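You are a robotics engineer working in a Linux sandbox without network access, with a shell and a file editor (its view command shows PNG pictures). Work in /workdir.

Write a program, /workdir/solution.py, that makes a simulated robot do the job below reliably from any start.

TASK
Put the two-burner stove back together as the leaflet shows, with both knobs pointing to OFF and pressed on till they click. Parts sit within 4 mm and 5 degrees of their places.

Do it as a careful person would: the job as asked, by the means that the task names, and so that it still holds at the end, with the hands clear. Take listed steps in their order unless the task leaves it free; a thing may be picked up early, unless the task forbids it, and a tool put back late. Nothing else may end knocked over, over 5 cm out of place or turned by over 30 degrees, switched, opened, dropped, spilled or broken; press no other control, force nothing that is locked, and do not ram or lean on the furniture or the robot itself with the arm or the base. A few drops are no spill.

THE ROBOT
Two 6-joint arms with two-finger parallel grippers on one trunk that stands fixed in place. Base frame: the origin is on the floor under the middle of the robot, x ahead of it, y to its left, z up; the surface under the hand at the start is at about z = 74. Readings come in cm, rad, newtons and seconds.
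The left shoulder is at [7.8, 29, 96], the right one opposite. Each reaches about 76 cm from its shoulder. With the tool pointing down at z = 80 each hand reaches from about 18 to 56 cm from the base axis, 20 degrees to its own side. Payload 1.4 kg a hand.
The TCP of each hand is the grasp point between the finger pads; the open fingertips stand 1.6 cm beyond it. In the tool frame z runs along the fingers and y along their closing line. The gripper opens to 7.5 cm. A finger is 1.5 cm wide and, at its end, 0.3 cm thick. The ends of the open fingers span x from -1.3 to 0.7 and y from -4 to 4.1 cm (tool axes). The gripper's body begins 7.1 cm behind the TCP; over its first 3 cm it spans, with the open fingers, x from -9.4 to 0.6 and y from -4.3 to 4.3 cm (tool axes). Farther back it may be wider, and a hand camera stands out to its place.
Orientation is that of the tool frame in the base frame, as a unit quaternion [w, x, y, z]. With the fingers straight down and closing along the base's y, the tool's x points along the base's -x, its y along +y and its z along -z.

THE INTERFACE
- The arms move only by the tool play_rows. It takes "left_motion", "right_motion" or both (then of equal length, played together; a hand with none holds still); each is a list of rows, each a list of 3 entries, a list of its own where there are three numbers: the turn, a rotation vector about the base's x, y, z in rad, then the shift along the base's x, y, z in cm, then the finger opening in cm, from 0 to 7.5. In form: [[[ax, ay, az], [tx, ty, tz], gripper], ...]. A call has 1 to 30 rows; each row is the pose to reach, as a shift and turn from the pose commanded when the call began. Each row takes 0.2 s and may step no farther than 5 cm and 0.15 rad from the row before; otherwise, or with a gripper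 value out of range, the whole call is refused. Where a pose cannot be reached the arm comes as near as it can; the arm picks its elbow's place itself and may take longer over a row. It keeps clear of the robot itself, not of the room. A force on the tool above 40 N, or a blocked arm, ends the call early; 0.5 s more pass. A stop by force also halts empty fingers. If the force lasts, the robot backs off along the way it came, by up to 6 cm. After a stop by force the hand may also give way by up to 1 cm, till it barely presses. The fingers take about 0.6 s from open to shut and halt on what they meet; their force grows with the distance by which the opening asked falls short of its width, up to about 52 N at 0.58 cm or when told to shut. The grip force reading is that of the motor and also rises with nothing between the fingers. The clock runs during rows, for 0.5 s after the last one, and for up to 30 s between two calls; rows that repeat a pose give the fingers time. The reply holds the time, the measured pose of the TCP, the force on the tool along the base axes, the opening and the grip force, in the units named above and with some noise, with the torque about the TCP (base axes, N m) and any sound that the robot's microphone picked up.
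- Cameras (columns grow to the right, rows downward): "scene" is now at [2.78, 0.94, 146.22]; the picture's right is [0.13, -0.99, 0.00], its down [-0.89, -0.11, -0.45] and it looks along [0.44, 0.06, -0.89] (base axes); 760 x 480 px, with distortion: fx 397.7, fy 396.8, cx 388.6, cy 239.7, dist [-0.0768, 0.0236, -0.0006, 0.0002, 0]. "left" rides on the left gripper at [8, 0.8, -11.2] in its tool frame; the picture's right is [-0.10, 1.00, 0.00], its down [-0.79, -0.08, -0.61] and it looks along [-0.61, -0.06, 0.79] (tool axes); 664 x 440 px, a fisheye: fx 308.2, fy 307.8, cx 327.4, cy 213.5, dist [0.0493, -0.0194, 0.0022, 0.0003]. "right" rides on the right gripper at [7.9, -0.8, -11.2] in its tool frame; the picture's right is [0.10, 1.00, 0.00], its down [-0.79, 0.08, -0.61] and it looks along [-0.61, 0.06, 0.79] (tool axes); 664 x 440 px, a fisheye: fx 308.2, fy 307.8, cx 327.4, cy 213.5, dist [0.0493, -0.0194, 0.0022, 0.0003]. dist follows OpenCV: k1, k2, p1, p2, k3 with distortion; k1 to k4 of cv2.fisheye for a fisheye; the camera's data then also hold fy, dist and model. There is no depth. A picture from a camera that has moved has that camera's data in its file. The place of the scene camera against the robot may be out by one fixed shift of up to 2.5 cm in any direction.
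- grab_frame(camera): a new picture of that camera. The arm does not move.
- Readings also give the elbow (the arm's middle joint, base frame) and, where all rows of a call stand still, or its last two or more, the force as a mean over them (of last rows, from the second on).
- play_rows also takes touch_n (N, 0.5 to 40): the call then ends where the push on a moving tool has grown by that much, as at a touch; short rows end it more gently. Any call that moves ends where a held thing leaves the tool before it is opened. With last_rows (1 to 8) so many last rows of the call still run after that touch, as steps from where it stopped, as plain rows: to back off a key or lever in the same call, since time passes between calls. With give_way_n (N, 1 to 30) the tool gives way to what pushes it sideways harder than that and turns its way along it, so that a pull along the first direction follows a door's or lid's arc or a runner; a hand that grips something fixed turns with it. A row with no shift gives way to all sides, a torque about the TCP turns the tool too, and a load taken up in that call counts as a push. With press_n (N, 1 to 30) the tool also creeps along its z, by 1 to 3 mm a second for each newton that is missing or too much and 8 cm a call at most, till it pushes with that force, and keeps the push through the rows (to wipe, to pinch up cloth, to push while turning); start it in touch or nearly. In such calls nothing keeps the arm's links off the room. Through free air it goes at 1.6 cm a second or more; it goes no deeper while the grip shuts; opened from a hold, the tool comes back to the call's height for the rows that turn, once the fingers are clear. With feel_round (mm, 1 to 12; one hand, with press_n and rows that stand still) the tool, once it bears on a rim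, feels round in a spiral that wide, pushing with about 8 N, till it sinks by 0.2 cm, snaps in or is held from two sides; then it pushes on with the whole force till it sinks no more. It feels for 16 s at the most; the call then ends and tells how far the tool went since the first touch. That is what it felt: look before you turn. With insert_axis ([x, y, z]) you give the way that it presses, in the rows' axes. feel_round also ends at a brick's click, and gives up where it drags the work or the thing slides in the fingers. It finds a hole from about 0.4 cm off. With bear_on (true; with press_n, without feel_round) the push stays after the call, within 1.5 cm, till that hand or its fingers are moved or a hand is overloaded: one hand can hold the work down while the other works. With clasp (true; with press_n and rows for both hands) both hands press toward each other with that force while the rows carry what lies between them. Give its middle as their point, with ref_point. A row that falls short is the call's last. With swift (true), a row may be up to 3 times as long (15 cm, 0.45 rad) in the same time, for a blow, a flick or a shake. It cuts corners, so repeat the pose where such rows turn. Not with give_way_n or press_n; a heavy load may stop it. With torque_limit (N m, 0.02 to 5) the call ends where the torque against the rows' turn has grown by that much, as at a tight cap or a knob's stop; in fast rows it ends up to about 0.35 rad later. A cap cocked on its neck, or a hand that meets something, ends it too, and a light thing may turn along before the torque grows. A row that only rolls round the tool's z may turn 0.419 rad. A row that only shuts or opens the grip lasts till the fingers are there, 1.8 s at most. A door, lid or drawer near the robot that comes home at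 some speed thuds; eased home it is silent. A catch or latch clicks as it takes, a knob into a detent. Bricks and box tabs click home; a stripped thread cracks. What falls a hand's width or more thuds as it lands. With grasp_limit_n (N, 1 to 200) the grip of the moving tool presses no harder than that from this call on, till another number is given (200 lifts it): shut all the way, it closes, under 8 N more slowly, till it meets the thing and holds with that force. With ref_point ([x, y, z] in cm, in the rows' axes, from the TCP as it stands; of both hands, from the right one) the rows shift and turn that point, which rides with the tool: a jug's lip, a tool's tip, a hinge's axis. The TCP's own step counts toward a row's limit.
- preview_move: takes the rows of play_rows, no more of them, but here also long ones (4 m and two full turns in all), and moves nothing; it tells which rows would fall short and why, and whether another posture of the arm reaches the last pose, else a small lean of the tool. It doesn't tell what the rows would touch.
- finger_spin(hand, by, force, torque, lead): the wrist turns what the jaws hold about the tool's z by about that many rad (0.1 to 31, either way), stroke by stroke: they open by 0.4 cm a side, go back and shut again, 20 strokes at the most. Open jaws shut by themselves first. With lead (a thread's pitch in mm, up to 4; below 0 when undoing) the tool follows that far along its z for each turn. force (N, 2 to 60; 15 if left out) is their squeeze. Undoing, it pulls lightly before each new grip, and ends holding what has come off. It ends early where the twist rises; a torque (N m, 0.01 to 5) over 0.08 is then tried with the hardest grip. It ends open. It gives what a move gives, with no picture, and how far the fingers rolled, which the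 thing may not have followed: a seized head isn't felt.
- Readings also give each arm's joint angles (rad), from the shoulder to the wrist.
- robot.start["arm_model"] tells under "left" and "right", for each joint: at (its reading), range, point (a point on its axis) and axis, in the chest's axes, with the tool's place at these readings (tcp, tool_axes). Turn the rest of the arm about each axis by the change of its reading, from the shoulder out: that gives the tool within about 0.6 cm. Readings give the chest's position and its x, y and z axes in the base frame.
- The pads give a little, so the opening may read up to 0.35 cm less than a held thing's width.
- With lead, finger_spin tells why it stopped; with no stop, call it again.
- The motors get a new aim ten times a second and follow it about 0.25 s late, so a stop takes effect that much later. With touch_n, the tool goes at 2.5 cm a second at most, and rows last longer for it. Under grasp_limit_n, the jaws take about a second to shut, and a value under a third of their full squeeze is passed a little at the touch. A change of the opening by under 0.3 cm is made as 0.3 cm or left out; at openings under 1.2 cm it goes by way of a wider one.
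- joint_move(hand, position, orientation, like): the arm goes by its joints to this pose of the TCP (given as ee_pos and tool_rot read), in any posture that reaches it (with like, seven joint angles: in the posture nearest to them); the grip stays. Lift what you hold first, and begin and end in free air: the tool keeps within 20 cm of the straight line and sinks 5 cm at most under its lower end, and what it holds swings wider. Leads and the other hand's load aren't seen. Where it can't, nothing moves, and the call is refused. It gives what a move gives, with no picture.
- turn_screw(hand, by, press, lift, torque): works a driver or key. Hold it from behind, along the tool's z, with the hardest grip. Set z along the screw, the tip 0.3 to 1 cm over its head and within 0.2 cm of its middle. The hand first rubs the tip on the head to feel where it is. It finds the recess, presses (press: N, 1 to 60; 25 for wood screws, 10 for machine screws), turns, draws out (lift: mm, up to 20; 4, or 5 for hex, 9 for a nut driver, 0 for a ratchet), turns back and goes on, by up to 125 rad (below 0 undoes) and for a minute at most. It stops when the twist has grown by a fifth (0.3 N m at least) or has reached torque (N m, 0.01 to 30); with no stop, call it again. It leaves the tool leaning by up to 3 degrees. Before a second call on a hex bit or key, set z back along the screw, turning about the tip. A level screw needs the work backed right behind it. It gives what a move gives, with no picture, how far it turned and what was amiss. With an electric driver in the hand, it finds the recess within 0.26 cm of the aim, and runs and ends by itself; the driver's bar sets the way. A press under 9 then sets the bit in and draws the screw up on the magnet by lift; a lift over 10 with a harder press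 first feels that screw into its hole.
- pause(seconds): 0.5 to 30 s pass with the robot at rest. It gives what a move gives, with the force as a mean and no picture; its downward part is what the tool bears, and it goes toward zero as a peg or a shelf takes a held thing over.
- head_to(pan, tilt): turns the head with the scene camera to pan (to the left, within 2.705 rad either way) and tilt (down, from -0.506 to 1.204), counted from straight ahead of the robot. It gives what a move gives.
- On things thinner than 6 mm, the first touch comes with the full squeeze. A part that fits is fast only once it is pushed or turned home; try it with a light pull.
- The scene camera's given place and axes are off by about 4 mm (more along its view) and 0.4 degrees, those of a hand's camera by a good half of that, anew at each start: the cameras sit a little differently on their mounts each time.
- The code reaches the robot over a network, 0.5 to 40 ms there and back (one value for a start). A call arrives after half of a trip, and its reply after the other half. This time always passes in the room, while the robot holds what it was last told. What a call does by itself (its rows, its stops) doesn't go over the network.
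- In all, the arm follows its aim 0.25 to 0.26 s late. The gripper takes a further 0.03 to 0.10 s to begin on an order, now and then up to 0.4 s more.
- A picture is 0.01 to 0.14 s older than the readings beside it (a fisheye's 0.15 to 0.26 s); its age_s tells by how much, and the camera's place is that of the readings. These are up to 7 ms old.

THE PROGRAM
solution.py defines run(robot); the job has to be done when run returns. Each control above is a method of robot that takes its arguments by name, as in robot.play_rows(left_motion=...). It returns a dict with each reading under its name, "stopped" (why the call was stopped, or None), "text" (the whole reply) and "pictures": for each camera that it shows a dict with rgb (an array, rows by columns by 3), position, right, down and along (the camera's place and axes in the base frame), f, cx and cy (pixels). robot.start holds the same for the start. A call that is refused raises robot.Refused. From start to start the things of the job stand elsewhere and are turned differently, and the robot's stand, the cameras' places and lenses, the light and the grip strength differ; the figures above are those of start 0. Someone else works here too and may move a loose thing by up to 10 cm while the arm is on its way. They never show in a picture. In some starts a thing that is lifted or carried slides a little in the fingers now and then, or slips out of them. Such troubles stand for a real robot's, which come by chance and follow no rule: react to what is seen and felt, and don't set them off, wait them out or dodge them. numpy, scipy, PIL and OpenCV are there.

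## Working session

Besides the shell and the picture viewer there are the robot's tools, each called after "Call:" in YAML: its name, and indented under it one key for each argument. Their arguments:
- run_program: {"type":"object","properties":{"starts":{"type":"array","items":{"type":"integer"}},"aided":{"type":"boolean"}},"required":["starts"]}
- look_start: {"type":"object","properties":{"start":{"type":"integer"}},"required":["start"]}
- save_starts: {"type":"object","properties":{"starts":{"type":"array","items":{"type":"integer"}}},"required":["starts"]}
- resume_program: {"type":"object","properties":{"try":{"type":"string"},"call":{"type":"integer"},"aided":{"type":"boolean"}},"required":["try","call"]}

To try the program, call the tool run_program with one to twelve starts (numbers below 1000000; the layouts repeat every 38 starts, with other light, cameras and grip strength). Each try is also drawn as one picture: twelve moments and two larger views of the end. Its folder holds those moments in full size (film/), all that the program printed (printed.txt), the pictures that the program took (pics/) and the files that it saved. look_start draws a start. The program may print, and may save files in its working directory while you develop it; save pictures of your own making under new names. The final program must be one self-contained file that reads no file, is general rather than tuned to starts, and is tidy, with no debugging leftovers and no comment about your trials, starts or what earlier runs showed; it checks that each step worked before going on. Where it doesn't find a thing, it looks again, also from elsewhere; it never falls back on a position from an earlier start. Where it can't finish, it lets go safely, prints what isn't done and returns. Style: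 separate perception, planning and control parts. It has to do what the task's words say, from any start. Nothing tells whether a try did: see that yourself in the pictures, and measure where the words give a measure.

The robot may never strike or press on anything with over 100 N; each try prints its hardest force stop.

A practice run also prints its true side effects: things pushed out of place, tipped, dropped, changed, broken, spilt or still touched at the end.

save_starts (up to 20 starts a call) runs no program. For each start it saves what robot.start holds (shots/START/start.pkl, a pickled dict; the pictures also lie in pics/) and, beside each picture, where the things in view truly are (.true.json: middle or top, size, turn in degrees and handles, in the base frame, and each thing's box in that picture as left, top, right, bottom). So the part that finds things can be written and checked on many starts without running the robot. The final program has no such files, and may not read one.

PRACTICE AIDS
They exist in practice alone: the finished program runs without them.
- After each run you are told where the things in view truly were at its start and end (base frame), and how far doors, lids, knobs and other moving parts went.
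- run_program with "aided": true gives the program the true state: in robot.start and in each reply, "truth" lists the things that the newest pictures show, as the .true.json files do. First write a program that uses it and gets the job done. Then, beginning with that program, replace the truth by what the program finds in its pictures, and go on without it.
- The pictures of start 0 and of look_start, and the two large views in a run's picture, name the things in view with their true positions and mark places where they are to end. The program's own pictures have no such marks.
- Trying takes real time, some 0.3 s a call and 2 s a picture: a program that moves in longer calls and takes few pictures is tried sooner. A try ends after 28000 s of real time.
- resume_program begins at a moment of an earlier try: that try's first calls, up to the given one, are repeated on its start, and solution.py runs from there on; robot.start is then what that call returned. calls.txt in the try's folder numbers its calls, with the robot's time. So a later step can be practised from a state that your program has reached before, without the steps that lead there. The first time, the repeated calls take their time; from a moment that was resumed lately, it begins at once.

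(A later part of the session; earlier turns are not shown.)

```bash
cd /workdir/dev; cat src/2_perception.py
```

```text
# ======================================================================================
# Perception
# ======================================================================================

GAMMA = 2.2
HELD_RIM_BIAS = 0.13        # seen from above between the fingers, a socket shows this much too far off
LEAST_SCORE = {PAN: 0.45, SUPPORT: 0.6, KNOB: 0.5, CAP["left"]: 0.5, CAP["right"]: 0.5}


def sample(image, pixels):
    u, v = pixels[..., 0].astype(np.float32), pixels[..., 1].astype(np.float32)
    return cv2.remap(image, u, v, cv2.INTER_LINEAR, borderMode=cv2.BORDER_REPLICATE)


class View:
    """One picture with its lens and the camera's pose."""

    def __init__(self, picture):
        rgb = picture["rgb"].astype(np.float32)
        self.image = cv2.GaussianBlur(rgb, (0, 0), 0.7)
        self.light = cv2.GaussianBlur(255 * (rgb / 255) ** GAMMA, (0, 0), 0.6)
        self.focal = np.array([picture["f"], picture.get("fy", picture["f"])])
        self.centre = np.array([picture["cx"], picture["cy"]])
        self.distortion = np.array(picture.get("dist", np.zeros(5)), float)
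        self.fisheye = picture.get("model") == "fisheye"
        axes = np.array([picture["right"], picture["down"], picture["along"]], float).T
        self.camera = pose(picture["position"], Rotation.from_matrix(axes).as_matrix())
        self.usable = np.zeros(rgb.shape[:2], np.uint8)
        self.usable[3:-3, 3:-3] = 1
        if self.fisheye:
            v, u = np.indices(self.usable.shape)
            self.usable[np.hypot(u - self.centre[0], v - self.centre[1]) > 1.07 * self.focal[0]] = 0

    @property
    def eye(self):
        return self.camera[:3, 3]

    def project(self, points):
        x, y, z = np.moveaxis((points - self.eye) @ self.camera[:3, :3], -1, 0)
        k = self.distortion
        if self.fisheye:
            radius = np.hypot(x, y) + 1e-9
            angle = np.arctan2(radius, z)
            scale = angle * np.polyval(np.r_[k[3::-1], 1], np.minimum(angle ** 2, 2.5)) / radius
            return np.stack([x * scale, y * scale], -1) * self.focal + self.centre
        x, y = x / np.maximum(z, 1e-3), y / np.maximum(z, 1e-3)
        square = np.minimum(x * x + y * y, 2.5)
        scale = np.polyval([k[4], k[1], k[0], 1], square) + 2 * (k[2] * y + k[3] * x)
        return np.stack([x * scale + k[3] * square, y * scale + k[2] * square], -1) * self.focal + self.centre

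    def shows(self, pixels):
        u, v = np.moveaxis(np.clip(np.round(pixels), 0, np.array(self.usable.shape[::-1]) - 1).astype(int), -1, 0)
        return self.usable[v, u] > 0

    def leave_out(self, corners, margin=4):
        """Ignore the part of the picture that a convex body covers."""
        rim = np.vstack([corners + (np.roll(corners, 1, 0) - corners) * share for share in (0, 0.33, 0.66)])
        hull = cv2.convexHull(self.project(rim).round().astype(np.int32))
        cv2.fillConvexPoly(self.usable, hull, 0)
        cv2.polylines(self.usable, [hull], True, 0, 2 * margin + 1)


@dataclass
class Sighting:
    pose: np.ndarray
    score: float = 0.0          # share of the visible outline that lies on edges in the picture
    seen: float = 0.0           # share of the outline that is visible
    covariance: np.ndarray = None

    def merit(self):
        return self.score * min(1, 2 * self.seen)


def visible_outline(view, frame, bodies, blockers):
    """The visible outline of bodies, given as (shape, pose in frame), and its share of the whole."""
    placed = [(shape, frame @ local) for shape, local in bodies]
    pieces, total = [], 0.0
    for index, (shape, place) in enumerate(placed):
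        rows = shape.outline(carried(inv(place), view.eye))
        points = carried(place, rows[:, :3])
        keep = view.shows(view.project(points))
        for other, other_place in placed[:index] + placed[index + 1:] + list(blockers):
            local, eye = carried(inv(other_place), points), carried(inv(other_place), view.eye)
            for solid in other.solids[:1] if other is STOVE else other.solids:
                keep &= ~solid.hides(local, eye, 0.1)
        local = bodies[index][1]
        total += rows[:, 10].sum()
        pieces.append(np.c_[carried(local, rows[:, :3]), rows[:, 3:6] @ local[:3, :3].T,
                            rows[:, 6:9] @ local[:3, :3].T, rows[:, 9:]][keep])
    rows = np.vstack(pieces)
    return rows, rows[:, 10].sum() / total


def edges_near(view, rows, frame, reach):
    """Along each row's normal in the picture: where edges lie (px) and how clear they are."""
    pixels = view.project(carried(frame, rows[:, :3]))
    tangent = view.project(carried(frame, rows[:, :3] + 0.02 * rows[:, 3:6])) - pixels
    tangent /= norm(tangent, axis=1, keepdims=True) + 1e-9
    outward = view.project(carried(frame, rows[:, :3] + 0.02 * rows[:, 6:9])) - pixels
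    normal = tangent[:, ::-1] * (1, -1)
    normal *= np.where((outward * normal).sum(1) < 0, -1, 1)[:, None]
    steps = np.arange(-reach - 3, reach + 4.0)
    across = pixels[:, None] + steps[:, None] * normal[:, None]
    profile = np.mean([sample(view.light, across + s * tangent[:, None]) for s in (-1, 0, 1)], axis=0)
    slope = (profile[:, 2:] - profile[:, :-2]) / 2
    size = np.sqrt((slope ** 2).mean(2))
    before, here, after = size[:, :-2], size[:, 1:-1], size[:, 2:]
    peak = (here >= before) & (here > after) & (slope[:, 1:-1].sum(2) * rows[:, 9, None] >= 0)
    offset = steps[2:-2] + np.where(peak, 0.5 * (before - after) / np.minimum(before - 2 * here + after, -1e-6), 0)
    grey = (profile[:, 2:-2].mean(2) / 255 + 1e-4) ** (1 / GAMMA)
    contrast = here / (GAMMA * grey ** (GAMMA - 1)) / (7.6 * grey + 1.5)
    return pixels, normal, offset, np.where(peak & (contrast > 0.5), contrast ** 2 / (1 + contrast ** 2), 0)


def fit(view, bodies, guess, doubt, blockers=(), pivot=None, reaches=(8, 5, 3, 2, 2), start=None):
    """Move rigidly joined bodies from a guessed pose till their outline lies on the picture's edges.

    doubt is the guess's covariance: three turns about the pivot, then three shifts.
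    """
    pivot = guess[:3, 3] if pivot is None else pivot
    prior, frame = inv(doubt), guess if start is None else start
    step = np.r_[turn_of(frame @ inv(guess)), carried(frame @ inv(guess), pivot) - pivot]
    for reach in reaches:
        rows, seen = visible_outline(view, frame, bodies, blockers)
        if len(rows) < 10:
            return Sighting(guess)
        origin, normal, offset, clarity = edges_near(view, rows, frame, reach)
        for width in reach * np.array([0.6, 0.45, 0.35]):
            points = carried(frame, rows[:, :3])
            pixels = view.project(points)
            by_shift = np.stack([((view.project(points + 0.01 * axis) - pixels) * normal).sum(1) / 0.01
                                 for axis in np.eye(3)], 1)
            jacobian = np.c_[np.cross(points - pivot - step[3:], by_shift), by_shift]
            misses = offset - ((pixels - origin) * normal).sum(1)[:, None]
            matches = clarity * np.exp(-0.5 * (misses / width) ** 2)
            best = np.arange(len(rows)), matches.argmax(1)
            weight = matches[best] * rows[:, 10]
            weighted = jacobian.T * weight / (2 * width) ** 2
            information = weighted @ jacobian + prior
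            step = step + np.linalg.solve(information, weighted @ misses[best] - prior @ step)
            frame = pose(pivot + step[3:], turn(step[:3])) @ pose(-pivot) @ guess
    return Sighting(frame, weight.sum() / rows[:, 10].sum(), seen, inv(information))


def fit_from_around(view, bodies, guess, doubt, blockers=(), pivot=None, enough=0.7, sizes=(1,)):
    """Like fit, but also from starts to each side of the guess, unless one is good enough."""
    pivot = guess[:3, 3] if pivot is None else pivot
    best, steps = Sighting(guess), np.linalg.cholesky(doubt).T
    for step in np.vstack([np.zeros(6)] + [sign * size * steps for size in sizes for sign in (1, -1)]):
        start = pose(pivot + step[3:], turn(step[:3])) @ pose(-pivot) @ guess
        sighting = fit(view, bodies, start, doubt, blockers, pivot, (12, 8, 5, 3, 2, 2))
        best = max(best, sighting, key=lambda option: option.score)
        if best.score > enough:
            break
    return fit(view, bodies, guess, doubt, blockers, pivot, (2, 2), best.pose) if best.score else best


def spread(lean, yaw, shift, rise):
    """A covariance from how far a pose may be out, in degrees and cm."""
    return np.diag([lean * DEG, lean * DEG, yaw * DEG, shift, shift, rise]) ** 2


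def alone(shape):
    return [(shape, np.eye(4))]


class TopView:
    """The picture laid onto level planes over a patch of the table, for a search by templates."""

    def __init__(self, view, centre, half, cell):
        self.view, self.cell, self.planes = view, cell, {}
        self.layer = 0.2 if view.fisheye else 0.7       # a low camera needs the planes closer together
        self.grid = np.stack(np.meshgrid(*(c + np.arange(-h, h, cell) for c, h in zip(centre, half)),
                                         indexing="ij"), -1)

    def edges(self, height):
        """Edge direction, as cosine and sine of the doubled angle, weighted by clarity."""
        if height not in self.planes:
            pixels = self.view.project(np.dstack([self.grid, np.full(self.grid.shape[:2], height)]))
            top = sample(self.view.image, pixels)
            dx, dy = cv2.Sobel(top, -1, 0, 1) / 8, cv2.Sobel(top, -1, 1, 0) / 8
            usable = cv2.erode(self.view.shows(pixels).astype(np.uint8), np.ones((3, 3), np.uint8))
            scale = usable / ((dx * dx + dy * dy).mean(2) + (0.03 * top.mean(2) + 1.5) ** 2)
            self.planes[height] = (dx * dx - dy * dy).mean(2) * scale, (2 * dx * dy).mean(2) * scale
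        return self.planes[height]

    def match(self, rows, floor, yaw):
        """How well the level edges among the rows match with their origin at each cell."""
        rows = rows[np.abs(rows[:, 5]) < 0.5]
        rotation, layers = turn(UP * yaw), np.round((floor + rows[:, 2]) / self.layer)
        cells = np.round((rows[:, :3] @ rotation.T)[:, :2] / self.cell).astype(int)
        tangent = rows[:, 3:6] @ rotation.T
        angle, size, score = 2 * np.arctan2(tangent[:, 0], -tangent[:, 1]), np.abs(cells).max(0), 0
        for layer in np.unique(layers):
            share = rows[:, 10] * (layers == layer) / rows[:, 10].sum()
            for plane, wave in zip(self.edges(self.layer * layer), (np.cos, np.sin)):
                kernel = np.zeros(2 * size + 1, np.float32)
                np.add.at(kernel, tuple((cells + size).T), wave(angle) * share)
                score = score + cv2.filter2D(plane, -1, kernel, borderType=cv2.BORDER_CONSTANT)
        return score

    def candidates(self, shape, floor, yaws, count):
        """The upright poses of a shape that match best, as (match, pose)."""
        rows = shape.outline(UP * 100)
        scores = np.array([self.match(rows, floor, yaw) for yaw in yaws])
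        best, found, clear = scores.max(0), [], int(1.5 / self.cell)
        for _ in range(count):
            i, j = np.unravel_index(best.argmax(), best.shape)
            found.append((best[i, j], upright(np.r_[self.grid[i, j], floor], yaws[scores[:, i, j].argmax()])))
            cv2.circle(best, (int(j), int(i)), clear, -1, -1)
        return found


def surface_colour(view, shape, frame):
    """The middling colour of a round part's top, or None if too little of it shows."""
    height = {PAN: 0.1, KNOB: 0.72}.get(shape, shape.height - 0.2)
    pixels = view.project(carried(frame, np.vstack([circle(height, shape.radius * share) for share in (0.5, 0.7)])[:, :3]))
    pixels = pixels[view.shows(pixels)]
    return np.median(sample(view.image, pixels[None])[0], axis=0) + 1 if len(pixels) > 5 else None


def colour_mismatch(view, shape, frame, grey=None):
    """How unlike its kind a small part's colour is; grey is a drip pan's colour to the same camera."""
    if shape in (PAN, SUPPORT):
        return 0.0
    colour = surface_colour(view, shape, frame)
    if colour is None or ((colour[0] - colour[2]) / colour.sum() > 0.14) != (shape.colour is BRASS):
        return 2.0
    if grey is None:
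        return 0.0
    miss = np.log(colour / grey / shape.colour)
    return norm(miss - miss.mean()) * (0.4 if shape.colour is BRASS else 1) + max(abs(miss.mean()) - 0.25, 0)


def trial_yaws(shape):
    return np.arange(0, shape.period, (4 if shape is SUPPORT else 15) * DEG) if shape.period else np.zeros(1)


def find_stove_from_hand(view, expected):
    """The stove in a hand camera's picture while that camera's pose may be out by several degrees."""
    given, found = view.camera, []
    for lean in product((-3 * DEG, 0, 3 * DEG), repeat=2):
        view.camera = nudged(given, np.r_[lean, 0, 0, 0, 0])
        top = TopView(view, expected[:2, 3], STOVE.HALF + 9, 0.3)
        yaws = yaw_of(expected) + np.arange(-6, 7, 1.5) * DEG
        found += [(match, given @ inv(view.camera) @ guess) for match, guess in top.candidates(STOVE, expected[2, 3], yaws, 1)]
    view.camera = given
    found.sort(key=lambda candidate: -candidate[0])
    return max((fit(view, alone(STOVE), guess, spread(3, 2, 1, 2), reaches=(14, 10, 7, 5, 3, 2, 2))
                for _, guess in found[:5]), key=lambda sighting: sighting.score)


def find_stove_from_above(view):
    """The stove in the scene camera's picture."""
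    top = TopView(view, (45, 0), (40, 50), 0.35)
    found = [candidate for height in (78, 80, 82)
             for candidate in top.candidates(STOVE, height, np.arange(-16, 17, 2) * DEG, 2)]
    found.sort(key=lambda candidate: -candidate[0])
    return max((fit(view, alone(STOVE), guess, spread(0.4, 2, 1, 2)) for _, guess in found[:3]),
               key=lambda sighting: sighting.score)


def find_leaflet(view, stove):
    stand = raised(stove, LEAFLET.STAND - STOVE.HEIGHT)
    guesses = [stand @ upright((x, y, 0), yaw * DEG) for x, y, yaw in product(range(15, 28, 2), (-3, 3), (-6, 0, 6))]
    return max((fit(view, alone(LEAFLET), guess, spread(0.1, 3, 2, 0.1), [(STOVE, stove)], reaches=(12, 6, 3, 2))
                for guess in guesses), key=lambda sighting: sighting.score).pose


def find_trays(view, stove):
    """The poses of the trays that show to either side of the stove."""
    for sign in SIDE.values():
        top = TopView(view, stove[:2, 3] + (3, 43 * sign), (34, 30), 0.35)
        guesses = top.candidates(TRAY, stove[2, 3] - STOVE.HEIGHT, np.arange(-16, 17, 2) * DEG, 2)
        tray = max((fit(view, alone(TRAY), guess, spread(0.2, 3, 1, 0.1), [(STOVE, stove)]) for _, guess in guesses),
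                   key=Sighting.merit)
        if tray.score > 0.5:
            yield levelled(tray.pose)


@dataclass(eq=False)
class Part:
    name: str
    shape: object
    side: str                   # of the burner or stem that it belongs to
    seat: np.ndarray            # its place in the stove's frame
    plunge: float               # how far it sinks into or round what takes it
    base: "Part" = None         # the part that it rests on
    pose: np.ndarray = None     # where it was last seen; None if unknown or in a hand
    home: bool = False          # it was felt or heard to go all the way down at its seat
    seated: bool = False        # and was seen to stay there


def parts_in_order():
    """The twelve parts, step by step as the leaflet shows them."""
    stacks = []
    for side, size in (("left", "large"), ("right", "small")):
        def on_burner(height):
            return pose(np.r_[STOVE.BURNER[side], height])
        cup = Part(f"{size} burner cup", CUP[side], side, on_burner(0.23), 0.95)
        ring = Part(f"{size} flame ring", RING[side], side, on_burner(1.67), 0.6, cup)
        stacks.append([Part(f"{side} drip pan", PAN, side, on_burner(0), 1.2), cup, ring,
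                       Part(f"{size} burner cap", CAP[side], side, on_burner(2.85), 0.45, ring),
                       Part(f"{side} pan support", SUPPORT, side, on_burner(0), 1.2),
                       Part(f"{side} knob", KNOB, side, pose(np.r_[STOVE.STEM[side], 0.18]), 1.2)])
    return [part for step in zip(*stacks) for part in step]


@dataclass
class World:
    """What is known of the table, in the frame of the scene camera's first picture, levelled."""
    stove: np.ndarray
    fixtures: list = field(default_factory=list)        # (shape, pose) of trays and leaflet
    parts: list = field(default_factory=parts_in_order)
    misses: list = field(default_factory=list)          # (shape, pose) that a close look didn't bear out
    grey: np.ndarray = None                             # a drip pan's colour to the scene camera, off the stove

    def floor_at(self, point):
        """The height of the stove's top, a tray's floor or the table under a point."""
        def covers(shape, frame):
            return (np.abs(carried(inv(frame), np.r_[point[:2], 0])[:2]) < shape.HALF).all()
        if covers(STOVE, self.stove):
            return self.stove[2, 3]
        on_tray = any(covers(shape, frame) for shape, frame in self.fixtures if shape is TRAY)
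        return self.stove[2, 3] - STOVE.HEIGHT + TRAY.FLOOR * on_tray

    def on_burner(self, frame):
        return any(apart(self.stove @ pose(np.r_[burner, 0]), frame) < 2.5 for burner in STOVE.BURNER.values())

    def things(self, without=None):
        return [(STOVE, self.stove)] + [(part.shape, part.pose) for part in self.parts
                                        if part.pose is not None and part is not without]

    def assembly(self, without=None):
        """The stove and what sits on it, in the stove's frame."""
        return alone(STOVE) + [(part.shape, inv(self.stove) @ part.pose) for part in self.parts
                               if part.seated and part is not without]

    def move_stove(self, frame):
        for part in self.parts:
            if part.seated:
                part.pose = frame @ inv(self.stove) @ part.pose
        self.stove = frame

    def place_for(self, part):
        """Where a part is to go, in the stove's frame: midway between its seat and what it rests on."""
        place = part.seat.copy()
        if part.base is not None:
            place[:2, 3] += 0.6 * (inv(self.stove) @ part.base.pose - part.base.seat)[:2, 3]
        return place

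    def rivals(self, part, frame):
        """The other parts that are believed to be where this one shows."""
        return [other for other in self.parts if other.pose is not None and other is not part
                and apart(other.pose, frame) < (1.0 if other.seated and other.shape is not part.shape else 3.0)]

    def has_seated_along(self, eye, point):
        """Whether the line of sight to a point passes through the middle of a seated part's top."""
        sight = (point - eye) / norm(point - eye)
        return any(norm(np.cross(carried(part.pose, UP * part.shape.height) - eye, sight)) < 0.6
                   for part in self.parts if part.seated and isinstance(part.shape, (Socket, Cap)))

    def is_free_for(self, part, frame, beyond_doubt=False):
        """Whether a sighting could be this part, rather than a print on the leaflet or another thing."""
        for shape, place in self.fixtures:
            x, y, _ = carried(inv(place), frame[:3, 3])
            if shape is LEAFLET and x > 0 and abs(y) < LEAFLET.HALF + 0.2 * x:
                return False
        return all(beyond_doubt and not other.seated for other in self.rivals(part, frame))


def spots_in(view, top, world, parts, last):
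    """The places where any of the parts may show in a scene picture, each as {shape: (worth, pose)}."""
    floors = (world.stove[2, 3] - STOVE.HEIGHT + TRAY.FLOOR, world.stove[2, 3])
    spots = []
    for shape in dict.fromkeys(part.shape for part in parts):
        known = [last[part] for part in parts if part.shape is shape and part in last]
        guesses = [guess for floor in floors for _, guess in top.candidates(shape, floor, trial_yaws(shape), 12)
                   if abs(world.floor_at(guess[:3, 3]) - floor) < 1 and not world.on_burner(guess)]
        for guess in known + [guess for guess in guesses if world.is_free_for(parts[0], guess)]:
            sighting = fit(view, alone(shape), guess, spread(2, 8, 0.4, 0.2), reaches=(3, 2, 2))
            worth = (sighting.score - LEAST_SCORE.get(shape, 0.3)
                     + 0.08 * any(apart(frame, sighting.pose) < 1.5 for frame in known)
                     - 0.2 * sum(other is shape and apart(frame, sighting.pose) < 2 for other, frame in world.misses)
                     - 0.5 * colour_mismatch(view, shape, sighting.pose, world.grey))
            if worth > 0:
                spot = next((spot for spot in spots for _, frame in spot.values()
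                             if apart(frame, sighting.pose) < max(shape.radius, 3)), None)
                if spot is None:
                    spots.append(spot := {})
                if worth > spot.get(shape, (0,))[0]:
                    spot[shape] = worth, sighting.pose
    return spots


def survey(view, world, wanted):
    """Look for the wanted parts in a scene picture. One that doesn't show elsewhere keeps its last pose."""
    top = TopView(view, world.stove[:2, 3] + (6, 0), (44, 78), 0.2)
    last = {part: part.pose for part in wanted if part.pose is not None}
    for part in wanted:
        part.pose = None
    for group in ([PAN], [SUPPORT], [*RING.values(), *CAP.values(), *CUP.values(), KNOB]):
        parts = [part for part in wanted if part.shape in group]
        spots = spots_in(view, top, world, parts, last)
        worths = np.zeros((len(parts), len(spots)))
        for (i, part), (j, spot) in product(enumerate(parts), enumerate(spots)):
            if part.shape in spot:
                worth, frame = spot[part.shape]
                worths[i, j] = 1 + worth - 1e-4 * apart(last.get(part, world.stove @ part.seat), frame)
        for i, j in zip(*linear_sum_assignment(worths, maximize=True)):
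            if worths[i, j] > 0:
                frame = spots[j][parts[i].shape][1]
                note("survey", parts[i].name, frame[:2, 3], worths[i, j] - 1, np.sort(worths[i])[::-1][:4] - 1)
                parts[i].pose = upright(np.r_[frame[:2, 3], world.floor_at(frame[:3, 3])], yaw_of(frame))
        if world.grey is None:
            greys = [surface_colour(view, PAN, part.pose) for part in parts if part.shape is PAN and part.pose is not None]
            world.grey = np.mean(greys, axis=0) if greys and all(grey is not None for grey in greys) else None
    for part, frame in last.items():
        if part.pose is None or apart(part.pose, frame) < 1.5:
            part.pose = frame


def as_it_lies(frame):
    """A part's pose, levelled unless it clearly leans."""
    return frame if lean_of(frame) > 4.5 * DEG else levelled(frame)


def find_part(view, world, part, around, half=13):
    """A part within half of a point in a hand camera's picture; None if it doesn't show."""
    shape, blockers = part.shape, world.things(without=part)
    top, table = TopView(view, around[:2], np.full(2, half + shape.radius), 0.15), world.stove[2, 3] - STOVE.HEIGHT
    near, everywhere = around[2] + np.array([0, 0.7, -0.6]), table + np.array([0.3, 1.5, 6.2, 7.2, 8.2])
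    last = upright(around) if part.pose is None else part.pose
    leaning = [last] + [nudged(levelled(last), np.r_[axis * 20 * DEG, 0.5 * UP]) for axis in (AHEAD, -AHEAD, ACROSS, -ACROSS)]
    for floors, lean, starts in ((near, 4, []), (near, 15, leaning), (everywhere, 4, [])):
        doubt = spread(lean, 8, 0.6, 0.5)
        guesses = [guess for floor in floors for _, guess in top.candidates(shape, floor, trial_yaws(shape), 3)]
        sightings = [fit(view, alone(shape), guess, doubt, blockers) for guess in guesses]
        sightings += [fit(view, alone(shape), start, doubt, blockers, reaches=(16, 12, 8, 5, 3, 2, 2)) for start in starts]
        for sighting in sorted(sightings, key=Sighting.merit, reverse=True)[:4]:
            sighting = fit_from_around(view, alone(shape), sighting.pose, doubt, blockers, enough=0.55)
            point = sighting.pose[:3, 3]
            note("  candidate", part.name, point, sighting.score, sighting.seen, lean_of(sighting.pose) / DEG)
            edge_on = sighting.pose[:3, 2] @ (view.eye - point) < 0.25 * norm(view.eye - point)
            if convincing(view, shape, sighting) and not edge_on and -1.2 < point[2] - world.floor_at(point) < 4.5:
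                if norm(point - around) < 1.2:
                    return as_it_lies(sighting.pose)
                if (sighting.merit() > LEAST_SCORE.get(shape, 0.45) + 0.13
                        and world.is_free_for(part, sighting.pose, beyond_doubt=sighting.score > 0.7)
                        and not world.has_seated_along(view.eye, carried(sighting.pose, UP * shape.height))):
                    for other in world.rivals(part, sighting.pose):
                        other.pose = None
                    return as_it_lies(sighting.pose)
    return None


def convincing(view, shape, sighting):
    return (sighting.score > LEAST_SCORE.get(shape, 0.45) and sighting.seen > 0.3
            and colour_mismatch(view, shape, sighting.pose) < 0.5)


def follow_part(view, shape, expected, doubt, blockers=(), pivot=None):
    """A part close to where it is expected; None if it isn't there."""
    sighting = fit_from_around(view, alone(shape), expected, doubt, blockers, pivot, sizes=(1, 2))
    note("  follow", type(shape).__name__, gap(expected, sighting.pose) * KK, sighting.score, sighting.seen)
    return sighting.pose if convincing(view, shape, sighting) else None


def follow_held(view, shape, expected, doubt, tool):
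    """A part in the fingers; None if it doesn't show."""
    sight = (expected[:3, 3] - view.eye) / norm(expected[:3, 3] - view.eye)
    bias = pose(np.r_[sight[:2] / norm(sight[:2]), 0] * -sight[2] * HELD_RIM_BIAS * isinstance(shape, Socket))
    seen = follow_part(view, shape, bias @ expected, doubt, pivot=tool[:3, 3])
    return None if seen is None else inv(bias) @ seen


def see_seated(view, world, part):
    """A part's pose if a hand camera's picture agrees with its being in its seat, else None."""
    seat = world.stove @ part.seat
    seen = follow_part(view, part.shape, seat, spread(3, 3, 0.3, 0.05), world.things(without=part))
    if seen is None:
        return None
    miss = gap(seat, seen)
    note("  seat", part.name, miss * KK)
    askew = part.shape.period and abs(miss[2]) > 4 * DEG
    return seen if norm(miss[3:5]) < 0.38 and norm(miss[:2]) < 4.5 * DEG and not askew else None


def shows_in_place(view, world, part):
    """Whether a scene picture shows a part where it is known to be."""
    sighting = fit(view, alone(part.shape), part.pose, spread(2, 3, 0.3, 0.05), world.things(without=part), reaches=(3, 2, 2))
    note("  final", part.name, sighting.score, sighting.seen, gap(part.pose, sighting.pose) * KK)
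    return sighting.score > 0.3 and apart(sighting.pose, part.pose) < 0.6
```

```bash
cd /workdir/dev; cat src/3_arm.py src/4_plan.py
```

```text
# ======================================================================================
# Planning: the arm
# ======================================================================================

SHOULDER_OFFSET, UPPER_ARM, FOREARM, ELBOW_BEND, WRIST, HAND, HAND_OFFSET = 2.0, 26.4, 25.22, 0.2406, 7.4, 16.65, 4.35
LEAST_BEND = 0.32           # a straighter elbow adds hardly any reach and upsets the force reading
JOINT_LOW = np.array([-2.583, -1.536, ELBOW_BEND + LEAST_BEND, -1.536, 0.035, -2.059])
JOINT_HIGH = np.array([2.583, 2.059, 3.054, 1.536, 3.107, 2.059])
CONCESSIONS = sorted(product(np.arange(14) * 0.05, np.arange(-30, 31) * 0.5), key=lambda way: 40 * way[0] + abs(way[1]))


def arm_base(hand):
    return np.array([6.0, 30.0 * SIDE[hand], 96.0])


def bearing(hand, point):
    offset = point[:2] - arm_base(hand)[:2]
    return np.arctan2(offset[1], offset[0])


def tool_rotation(yaw, tilt=0.0, roll=0.0):
    """Fingers down, then tilted forward about their closing line, then yawed; roll is about the fingers."""
    return turn(UP * yaw) @ turn(-ACROSS * tilt) @ np.diag([-1.0, 1, -1]) @ turn(UP * roll)


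def solve_arm(hand, tool):
    """The joint angles for a tool pose, and each joint's axis and a point on it."""
    x, z = tool[:3, 0], tool[:3, 2]
    wrist = tool[:3, 3] - HAND * z - HAND_OFFSET * x
    swing = bearing(hand, wrist)
    out, normal = np.array([np.cos(swing), np.sin(swing), 0]), np.array([-np.sin(swing), np.cos(swing), 0])
    pitch = np.arctan2(z @ out, z[2]) % (2 * np.pi)
    link = out * np.sin(pitch) + UP * np.cos(pitch)
    shoulder, forearm_end = arm_base(hand) + SHOULDER_OFFSET * out, wrist - WRIST * link
    span = forearm_end - shoulder
    bend = np.arccos(np.clip((span @ span - UPPER_ARM ** 2 - FOREARM ** 2) / (2 * UPPER_ARM * FOREARM), -1, 1))
    lift = np.arctan2(span @ out, span[2]) - np.arctan2(FOREARM * np.sin(bend), UPPER_ARM + FOREARM * np.cos(bend))
    elbow, hinge = shoulder + UPPER_ARM * (out * np.sin(lift) + UP * np.cos(lift)), np.cross(normal, link)
    angles = np.array([swing, lift, bend + ELBOW_BEND, pitch - lift - bend - ELBOW_BEND,
                       np.pi / 2 + np.arcsin(np.clip(z @ normal, -1, 1)),
                       np.arctan2(x @ np.cross(z, hinge), x @ hinge)])
    return (angles, np.array([UP, normal, normal, normal, -hinge, z]),
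            np.array([arm_base(hand), shoulder, elbow, forearm_end, wrist, wrist]))


def joint_margin(hand, tool):
    """How far the joint nearest to its limit is from it; not above 0 where the pose is out of reach."""
    angles = solve_arm(hand, tool)[0]
    return min((angles - JOINT_LOW).min(), (JOINT_HIGH - angles).min())


def within_reach(hand, tool):
    """A pose shifted along the arm and tipped outward as little as keeps the joints off their limits."""
    outward = turn(UP * bearing(hand, tool[:3, 3])) @ AHEAD
    options = (nudged(tool, np.r_[np.cross(outward, UP) * tip, outward * shift]) for tip, shift in CONCESSIONS)
    return next((option for option in options if joint_margin(hand, option) > 0.08), tool)


def weight_torques(axes, points, tool):
    """Roughly what the arm's own weight puts on each joint, in N m."""
    loads = [(points[2], 1.2, 2), (points[3], 1.0, 3), (points[4], 0.4, 5), (carried(tool, -10 * UP), 0.9, 6)]
    return sum(0.0981 * mass * (axes * np.cross(UP, place - points)).sum(1) * (np.arange(6) < joints)
               for place, mass, joints in loads)


class Calibration:
    """Relates the pose that an arm reads to the pose where its tool truly is, by a Kalman filter.

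    The unknowns are six joint offsets, how far each joint gives under load, a turn and a shift of
    the tool on the wrist, the same against the room, and the same near the newest sighting only.
    """
    PRIOR = np.r_[np.array([0.55, 0.2, 0.3, 2.5, 1.7, 2.6]) * DEG, np.array([0.01, 0.01, 0.03, 0.07, 0.14, 0.01]) * DEG,
                  np.repeat([0.15 * DEG, 0.15, 0.5 * DEG, 1.1, 0.2 * DEG, 0.12], 3)]
    USUAL_GIVE = np.array([0, 0.05, 0, 0.5, 0.41, 0]) * DEG
    USUAL_TORQUES = np.array([0, 9.65, 4.97, -0.38, 0, 0])

    def __init__(self, hand):
        self.hand, self.sighted_at = hand, np.eye(4)
        self.errors, self.covariance = np.r_[np.zeros(6), self.USUAL_GIVE, np.zeros(18)], np.diag(self.PRIOR ** 2)

    def influence(self, reading):
        _, axes, points = solve_arm(self.hand, reading)
        joints = np.c_[axes, np.cross(axes, reading[:3, 3] - points)].T
        return np.c_[joints, joints * (weight_torques(axes, points, reading) - self.USUAL_TORQUES),
                     np.kron(np.eye(2), reading[:3, :3]), np.eye(6), np.eye(6)]

    def lasting(self, reading):
        """For each unknown, the share of it that still holds at this reading."""
        step = gap(self.sighted_at, reading)
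        return np.r_[np.ones(24), np.full(6, 0.96 * np.exp(-(norm(step[:3]) / 0.7) ** 2 - (norm(step[3:]) / 22) ** 2))]

    @property
    def base(self):
        """The robot's base frame in the room."""
        return pose(self.errors[21:24])

    def error_at(self, reading):
        return self.influence(reading) @ (self.lasting(reading) * self.errors)

    def covariance_at(self, reading):
        lasting = self.lasting(reading)
        return np.outer(lasting, lasting) * self.covariance + np.diag((1 - lasting ** 2) * self.PRIOR ** 2)

    def true_pose(self, reading):
        return nudged(reading, self.error_at(reading))

    def doubt(self, reading):
        """The covariance of true_pose."""
        influence = self.influence(reading)
        return influence @ self.covariance_at(reading) @ influence.T

    def reading_for(self, true):
        reading = true
        for _ in range(3):
            reading = nudged(true, -self.error_at(reading))
        return reading

    def learn(self, reading, true, doubt_left):
        """Take in a pose that was fitted to a picture, beginning with true_pose and its doubt."""
        covariance, doubt = self.covariance_at(reading), self.doubt(reading)
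        gain = covariance @ self.influence(reading).T @ inv(doubt)
        self.errors = self.lasting(reading) * self.errors + gain @ (gap(reading, true) - self.error_at(reading))
        self.covariance, self.sighted_at = covariance - gain @ (doubt - doubt_left) @ gain.T, reading


# ======================================================================================
# Planning: grasps, routes and paths
# ======================================================================================

TILTS = np.array([0, 8, 15, 21, 27, 32, 36, 40, 44, 48, 52, -12, -24]) * DEG
HAND_CAMERA = (8, 0, -11.2)
WRIST_MOTOR = np.vstack([circle(length, 3.4, step=1.2)[:, :3] for length in (3, 5, 7, 9.4)])
LOOK_HEIGHT = 6.0
DETOUR = 4.0                # the cost of one more leg in a route


@dataclass(eq=False)
class Grasp:
    tool: np.ndarray            # the tool's pose in the part's frame
    width: float                # between the pads while they hold
    opening: float              # on the way in and out
    way_out: np.ndarray         # a shift, in the part's frame, that takes the open fingers clear
    cost: float
    play: tuple                 # how far the part may turn (degrees) and shift in the fingers, in the tool's axes
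    exact: bool = True          # whether the part can be seated from this grasp
    shove: float = 0.0          # how far the fingers push the part ahead on their way in

    def doubt(self, tool):
        axes = np.kron(np.eye(2), tool[:3, :3]) * np.multiply(self.play, [DEG] * 3 + [1] * 3)
        return axes @ axes.T

    @property
    def entry(self):
        """The tool's pose as the fingers begin to shut, in the frame of the part as it lay."""
        return pose(AHEAD * self.shove) @ self.tool

    @property
    def clear(self):
        return pose(self.way_out) @ self.tool

    @property
    def lift(self):
        """How far the lower finger raises the part as it shuts."""
        return self.tool[:3, 1] * np.sign(np.round(self.tool[2, 1], 3)) * (self.opening - self.width) / 2

    def run_up(self, frame):
        """The shift from which the fingers come up to a part that stands at frame."""
        return frame[:3, :3] @ self.way_out * 0.5

    def holds(self, width):
        return -min(0.6, self.width / 2) < width - self.width < 0.6


def pinch(shape, point, tip_height, yaw, width, opening, tilt):
    """From above: the pads meet at a point, with the fingers' lowest corner at tip_height."""
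    rotation = tool_rotation(yaw, tilt)
    depth = (point[2] - tip_height - Fingers.NEAR * abs(np.sin(tilt))) / np.cos(tilt)
    return Grasp(pose(point - rotation[:, 2] * (Fingers.TIP - depth), rotation), width, opening,
                 UP * (shape.height - tip_height + 0.9), (tilt / (25 * DEG)) ** 2 + (tilt < 0),
                 (2, 5, 2, 0.3, 0.15, 0.3), tilt < 38 * DEG)


def aslant(lower_tip, slant, roll, opening):
    """The tool's pose with one finger over the other, both slanting toward the part's middle."""
    rotation, upward = tool_rotation(0, slant, roll), np.array([np.cos(slant), 0, np.sin(slant)])
    return pose(lower_tip + upward * opening / 2 - rotation[:, 2] * Fingers.TIP, rotation)


def rim_pinch(roll):
    """One finger under a drip pan's rim and the other over it."""
    tool = aslant((-6.15, 0, 0.35), 56 * DEG, roll, 1.5)
    return Grasp(tool, 0.4, 1.5, np.array([-2.4, 0, 1.15]), 0, (5, 3, 3, 0.25, 0.2, 0.25))


def wall_pinch(shape, roll, slant, shove):
    """One finger under a socket's band and the other in its recess; this reaches farthest."""
    width = (shape.radius - shape.recess_radius) * np.cos(slant) + (shape.height - shape.band_bottom) * np.sin(slant)
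    lower_tip = (0.35 * np.tan(slant) - 0.2 - shape.radius, 0, shape.band_bottom - 0.35)
    way_out = np.array([-2.0, 0, (2.0 + shove) / np.tan(slant + 9 * DEG)])
    return Grasp(aslant(lower_tip, slant, roll, width + 0.8), width, width + 0.8, way_out,
                 7 * slant + 1.5 * shove, (8, 4, 4, 0.3, 0.25, 0.3), False, shove)


def touches_for(shape):
    """Ways to set the fingertips on top of a small round part, to slide it."""
    top = shape.recess_floor if isinstance(shape, Socket) else shape.height
    return [pinch(shape, (Fingers.NEAR, 0, top), top, 0, 1.3, 1.3, tilt) for tilt in TILTS[:5]]


def grasps_for(shape):
    rolls = (np.pi / 2, -np.pi / 2)
    if shape is PAN:
        return [rim_pinch(roll) for roll in rolls]
    if shape is SUPPORT:
        ways = [((-4.1, 0, 4.75), 3.9, 0, 0.45, 2.5)]
    elif shape is KNOB:
        ways = [((0, 0, 1.6), 0.95, yaw, 1.06, 2.8) for yaw in (0, np.pi)]
    else:
        middle = (shape.band_bottom + shape.height) / 2 - 0.1
        ways = [((0, 0, middle), shape.band_bottom - 0.2, 0, 2 * shape.radius, min(2 * shape.radius + 1.6, 7.5))]
    grasps = [pinch(shape, *way, tilt) for way, tilt in product(ways, TILTS)]
    if isinstance(shape, Socket):
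        grasps += [wall_pinch(shape, *way) for way in product(rolls, (45 * DEG, 54 * DEG), (0, 0.8, 1.5, 2.2))]
    return grasps


@cache
def gripper_points(opening, least_opening):
    """Points round the gripper, the wrist, the camera and the room that the fingers sweep, in the tool's frame."""
    depth, thickness = np.array(Fingers.THICKNESS + ((-7.0, 2.45),))[::-1].T
    points = [(x, sign * y, z)
              for z in (*np.arange(Fingers.TIP, -1.1, -0.45), -1.7, -2.4, -3.1, -3.8, -5.4, -7.0)
              for x in np.linspace(Fingers.NEAR, Fingers.FAR - Fingers.FLARE * (Fingers.TIP - z), 3)
              for y in np.linspace(least_opening / 2, opening / 2 + np.interp(z, depth, thickness), 3) for sign in (1, -1)]
    points += product(np.linspace(-9.4, 0.6, 5), np.linspace(-4.3, 4.3, 5), (-7.1, -10.1))
    points += [point for z in (-13, -16.5, -20) for point in circle(z, 4, centre=(-HAND_OFFSET, 0), step=3)[:, :3]]
    points += [(x, y, z) for y in (-2.4, 0, 2.4)
               for x, z in ((10.1, -11.5), (9.2, -10.3), (8.3, -9.1), (5.9, -10.9), (7.7, -13.3), (3.5, -13.5))]
    return np.array(points)


def motor_points(hand, tool):
    """Points round the motor that stands out from the far side of the wrist, in the room."""
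    _, axes, points = solve_arm(hand, tool)
    return carried(pose(points[4], np.c_[axes[1], np.cross(axes[4], axes[1]), axes[4]]), WRIST_MOTOR)


def underside_points(shape):
    reach = shape.radius * (1.42 if shape is SUPPORT else 1)
    return np.vstack([circle(0, reach * share, step=2)[:, :3] for share in (1, 0.6, 0.2)])


def clearance(points, obstacles):
    """About the least distance from points to any obstacle; negative if one lies inside."""
    least, middle = np.inf, points.mean(0)
    for shape, frame in obstacles:
        if norm((frame[:3, 3] - middle)[:2]) < 1.5 * shape.radius + 22:
            local = carried(inv(frame), points)
            least = min(least, min(solid.distance(local).min() for solid in shape.solids))
    return least


def blocks_view(shape, frame, point, eye, margin):
    point, eye = carried(inv(frame), [point, eye])
    return shape.solids[0].hides(point[None], eye, margin)[0]


def yaw_choices(shape, frame):
    """The poses that a part may be taken to have because it looks the same in each."""
    step = shape.period or 15 * DEG
    return [frame @ upright((0, 0, 0), yaw) for yaw in np.arange(0, 2 * np.pi - 0.01, step)]


@dataclass
class Leg:
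    """One move: a hand takes the part as it lies at source and brings it to target."""
    hand: str
    grasp: Grasp
    source: np.ndarray
    target: np.ndarray
    cost: float
    final: bool = False         # whether target is the part's seat
    sliding: bool = False       # whether the part is slid, not carried


class Planner:
    def __init__(self, world, calibrations):
        self.world, self.calibrations = world, calibrations
        self.shunned = []       # (hand, tool pose) where something went wrong

    def obstacles(self, hand, without=None):
        return (self.world.things(without) + self.world.fixtures
                + [(TRUNK, self.calibrations[hand].base), (WALL, pose(self.world.stove[:3, 3]))])

    def shun(self, leg):
        self.shunned += [(leg.hand, frame @ leg.grasp.tool) for frame in (leg.source, leg.target)]

    def reach_cost(self, hand, tool, margin=0.14):
        """Rises as the arm nears a joint's limit or twists its wrist; infinite out of reach."""
        angles = solve_arm(hand, self.calibrations[hand].reading_for(tool))[0]
        room = np.minimum(angles - JOINT_LOW, JOINT_HIGH - angles)
        if room.min() < margin:
            return np.inf
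        return 0.25 * angles[5] ** 2 + ((np.maximum(0.5 - room, 0) / 0.3) ** 2).sum()

    def crowding_cost(self, hand, part, grasp, frame, tool, slack=0.0):
        """Rises as the gripper nears other things while it is at a part; infinite if it meets one or can't see."""
        points, obstacles = gripper_points(grasp.opening, grasp.width), self.obstacles(hand, part)
        placed, eye = carried(tool, points), carried(tool, HAND_CAMERA)
        beneath = [shape not in (STOVE, PAN, TRAY) and apart(place, frame) < 1 for shape, place in obstacles]
        heights = placed[:, 2] - min(self.world.floor_at(frame[:3, 3]), frame[2, 3])
        withdrawn = tool @ inv(grasp.tool) @ grasp.clear
        swept = np.vstack([placed, carried(withdrawn, points[points[:, 2] < -7]),
                           motor_points(hand, tool), motor_points(hand, withdrawn)])
        room = min(clearance(swept, [thing for thing, below in zip(obstacles, beneath) if not below]),
                   heights[points[:, 2] < -7].min() - 0.3)
        if (min(room - 0.1, heights.min() + 0.1, clearance(placed, compress(obstacles, beneath))) < -slack
                or blocks_view(TRUNK, self.calibrations[hand].base, frame[:3, 3], eye + 5 * UP, 1.5 - slack)
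                or blocks_view(STOVE, self.world.stove, frame[:3, 3] + UP, eye + 2 * UP, -slack)):
            return np.inf
        return (max(1.0 - room, 0) / 0.5) ** 2

    def best_stance(self, hand, part, grasp, frame, taking):
        """The cheapest way to hold a part that stands at frame with this grasp, as (cost, part's pose)."""
        grip, best = grasp.entry if taking else grasp.tool, (np.inf, None)
        options = [(self.reach_cost(hand, choice @ grip), choice) for choice in yaw_choices(part.shape, frame)]
        for cost, choice in sorted(options, key=lambda option: option[0]):
            if cost >= best[0]:
                break
            tool = choice @ grip
            cost += self.crowding_cost(hand, part, grasp, frame, tool)
            cost += min(self.reach_cost(hand, raised(tool, 3)) / 4, 3)
            cost += sum(2.0 for other, before in self.shunned
                        if other == hand and norm(gap(before, tool) / np.repeat([0.3, 3], 3)) < 1)
            best = min(best, (cost, choice), key=lambda option: option[0])
        return best

    def best_leg(self, part, grasps, source, target, final, stances):
        def stance(hand, grasp, frame, taking):
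            key = hand, grasp, frame.tobytes(), taking
            if key not in stances:
                stances[key] = self.best_stance(hand, part, grasp, frame, taking)
            return stances[key]
        best = Leg(None, None, None, None, np.inf, final)
        for hand, grasp in product(SIDE, grasps):
            if grasp.cost < best.cost and (grasp.exact or not final):
                taking, start = stance(hand, grasp, source, True)
                if grasp.cost + taking < best.cost:
                    setting, end = stance(hand, grasp, target, False)
                    if grasp.cost + taking + setting < best.cost:
                        best = Leg(hand, grasp, start, end, grasp.cost + taking + setting, final)
        return best

    def resting_places(self, part):
        """Free places on the stove's top where a part can be set down and taken anew."""
        spots = [(-2, 0), (4, 0), (-9, 12), (-9, -12), (-9, 18), (-9, -18)]
        places = [self.world.stove @ upright((x, y, 0), yaw) for x, y in spots
                  for yaw in (np.arange(4) * np.pi / 2 if part.shape is KNOB else [0])]
        return [place for place in places
                if clearance(carried(raised(place, 0.5), underside_points(part.shape)), self.world.things(part)) > 0.4]

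    def best_route(self, part, source):
        """The cheapest way to carry a part from source to its seat, as (cost, first leg)."""
        grasps, stances, goal = grasps_for(part.shape), {}, self.world.stove @ self.world.place_for(part)
        best = self.best_leg(part, grasps, source, goal, True, stances)
        total = best.cost
        for place in self.resting_places(part) if total > DETOUR else []:
            first = self.best_leg(part, grasps, source, place, False, stances)
            if first.cost + DETOUR < total:
                cost = first.cost + DETOUR + self.best_leg(part, grasps, place, goal, True, stances).cost
                if cost < total:
                    best, total = first, cost
        return total, best

    def best_slide(self, part):
        """The cheapest way to slide a hemmed-in part toward where there is most room."""
        shifts = [pose(turn(UP * heading) @ (3 * AHEAD)) for heading in np.arange(0, 360, 20) * DEG]
        rim = carried(part.pose, circle(0.5, part.shape.radius)[:, :3])
        shift = max(shifts, key=lambda shift: clearance(carried(shift, rim), self.obstacles(part.side, part)))
        best = Leg(None, None, None, None, np.inf)
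        for hand, touch in product(SIDE, touches_for(part.shape)):
            cost, source = self.best_stance(hand, part, touch, part.pose, True)
            if cost < best.cost:
                end = shift @ source @ touch.tool
                cost += touch.cost + self.reach_cost(hand, end) + self.crowding_cost(hand, part, touch, shift @ source, end)
                best = min(best, Leg(hand, touch, source, shift @ source, cost, sliding=True), key=lambda leg: leg.cost)
        return best

    def next_leg(self, part):
        """The first move of the cheapest route to the part's seat, or None if there is no route."""
        total, best = self.best_route(part, part.pose)
        if total > DETOUR and isinstance(part.shape, (Socket, Cap)):
            slide = self.best_slide(part)
            if slide.cost + DETOUR < total and slide.cost + DETOUR + self.best_route(part, slide.target)[0] < total:
                return slide
        return best if total < np.inf else None

    def still_suits(self, leg, part):
        """Whether a leg can take its part from where a closer look has shown it."""
        step, grasp = gap(leg.source, part.pose), leg.grasp
        entry, run_up = part.pose @ grasp.entry, pose(grasp.run_up(part.pose)) @ part.pose @ grasp.clear
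        return (norm(step[3:5]) < 1.0 and abs(step[5]) < 1.5 and norm(step[:2]) < 7 * DEG and abs(step[2]) < 15 * DEG
                and all(self.reach_cost(leg.hand, tool, margin=0.02) < np.inf for tool in (entry, run_up))
                and self.crowding_cost(leg.hand, part, grasp, part.pose, entry, slack=0.25) < np.inf)

    def path(self, hand, start, end, points):
        """Poses, as the arm reads them, from start to end and as low as is safe; None if there are none."""
        obstacles, calibration = self.obstacles(hand), self.calibrations[hand]
        start, end = calibration.reading_for(start), calibration.reading_for(end)
        best, most_room = None, 0.0
        for height in np.arange(min(start[2, 3], end[2, 3]), 105, 1.5):
            up, across, down = arch(hand, start, end, height)
            room = min(clearance(np.vstack([carried(tool, points), motor_points(hand, tool)]), obstacles)
                       for tool in map(calibration.true_pose, across))
            if room > most_room:
                best, most_room = up + across + down, room
            if room > 1.5:
                break
        return best


def arch(hand, start, end, height):
    """Poses up from start to a height, across, and down to end, all within reach."""
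    first, last = (raised(tool, max(height - tool[2, 3], 0)) for tool in (start, end))
    up = [raised(start, rise) for rise in np.arange(2, height - start[2, 3] - 0.5, 2)]
    down = [raised(end, rise) for rise in np.arange(0, height - end[2, 3] - 0.5, 2)[::-1]]
    return [[within_reach(hand, tool) for tool in stretch] for stretch in (up, sweep(hand, first, last), down or [end])]


def sweep(hand, start, end):
    """Poses from start to end along an arc round the arm's base, with the arm drawn in early and put out late."""
    def coordinates(tool):
        swing, offset = bearing(hand, tool[:3, 3]), tool[:3, 3] - arm_base(hand)
        upended = tool[:3, :3] @ tool_rotation(0).T
        yaw = yaw_of(upended)
        return np.r_[swing, norm(offset[:2]), offset[2], wrapped(yaw - swing), turn_of(turn(-UP * yaw) @ upended)]
    first, last = coordinates(start), coordinates(end)
    count = int(max(norm(gap(start, end)[3:]) / 2.5, np.abs(last - first)[3:].max() / 0.15)) + 2
    stations, share = np.linspace(first, last, count), np.linspace(0, 1, count)
    stations[:, 1] -= 0.7 * abs(last[1] - first[1]) * share * (1 - share)
    return [pose(arm_base(hand) + (radius * np.cos(swing), radius * np.sin(swing), height),
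                 turn(UP * (swing + yaw)) @ turn(lean) @ tool_rotation(0))
            for swing, radius, height, yaw, *lean in stations]
```

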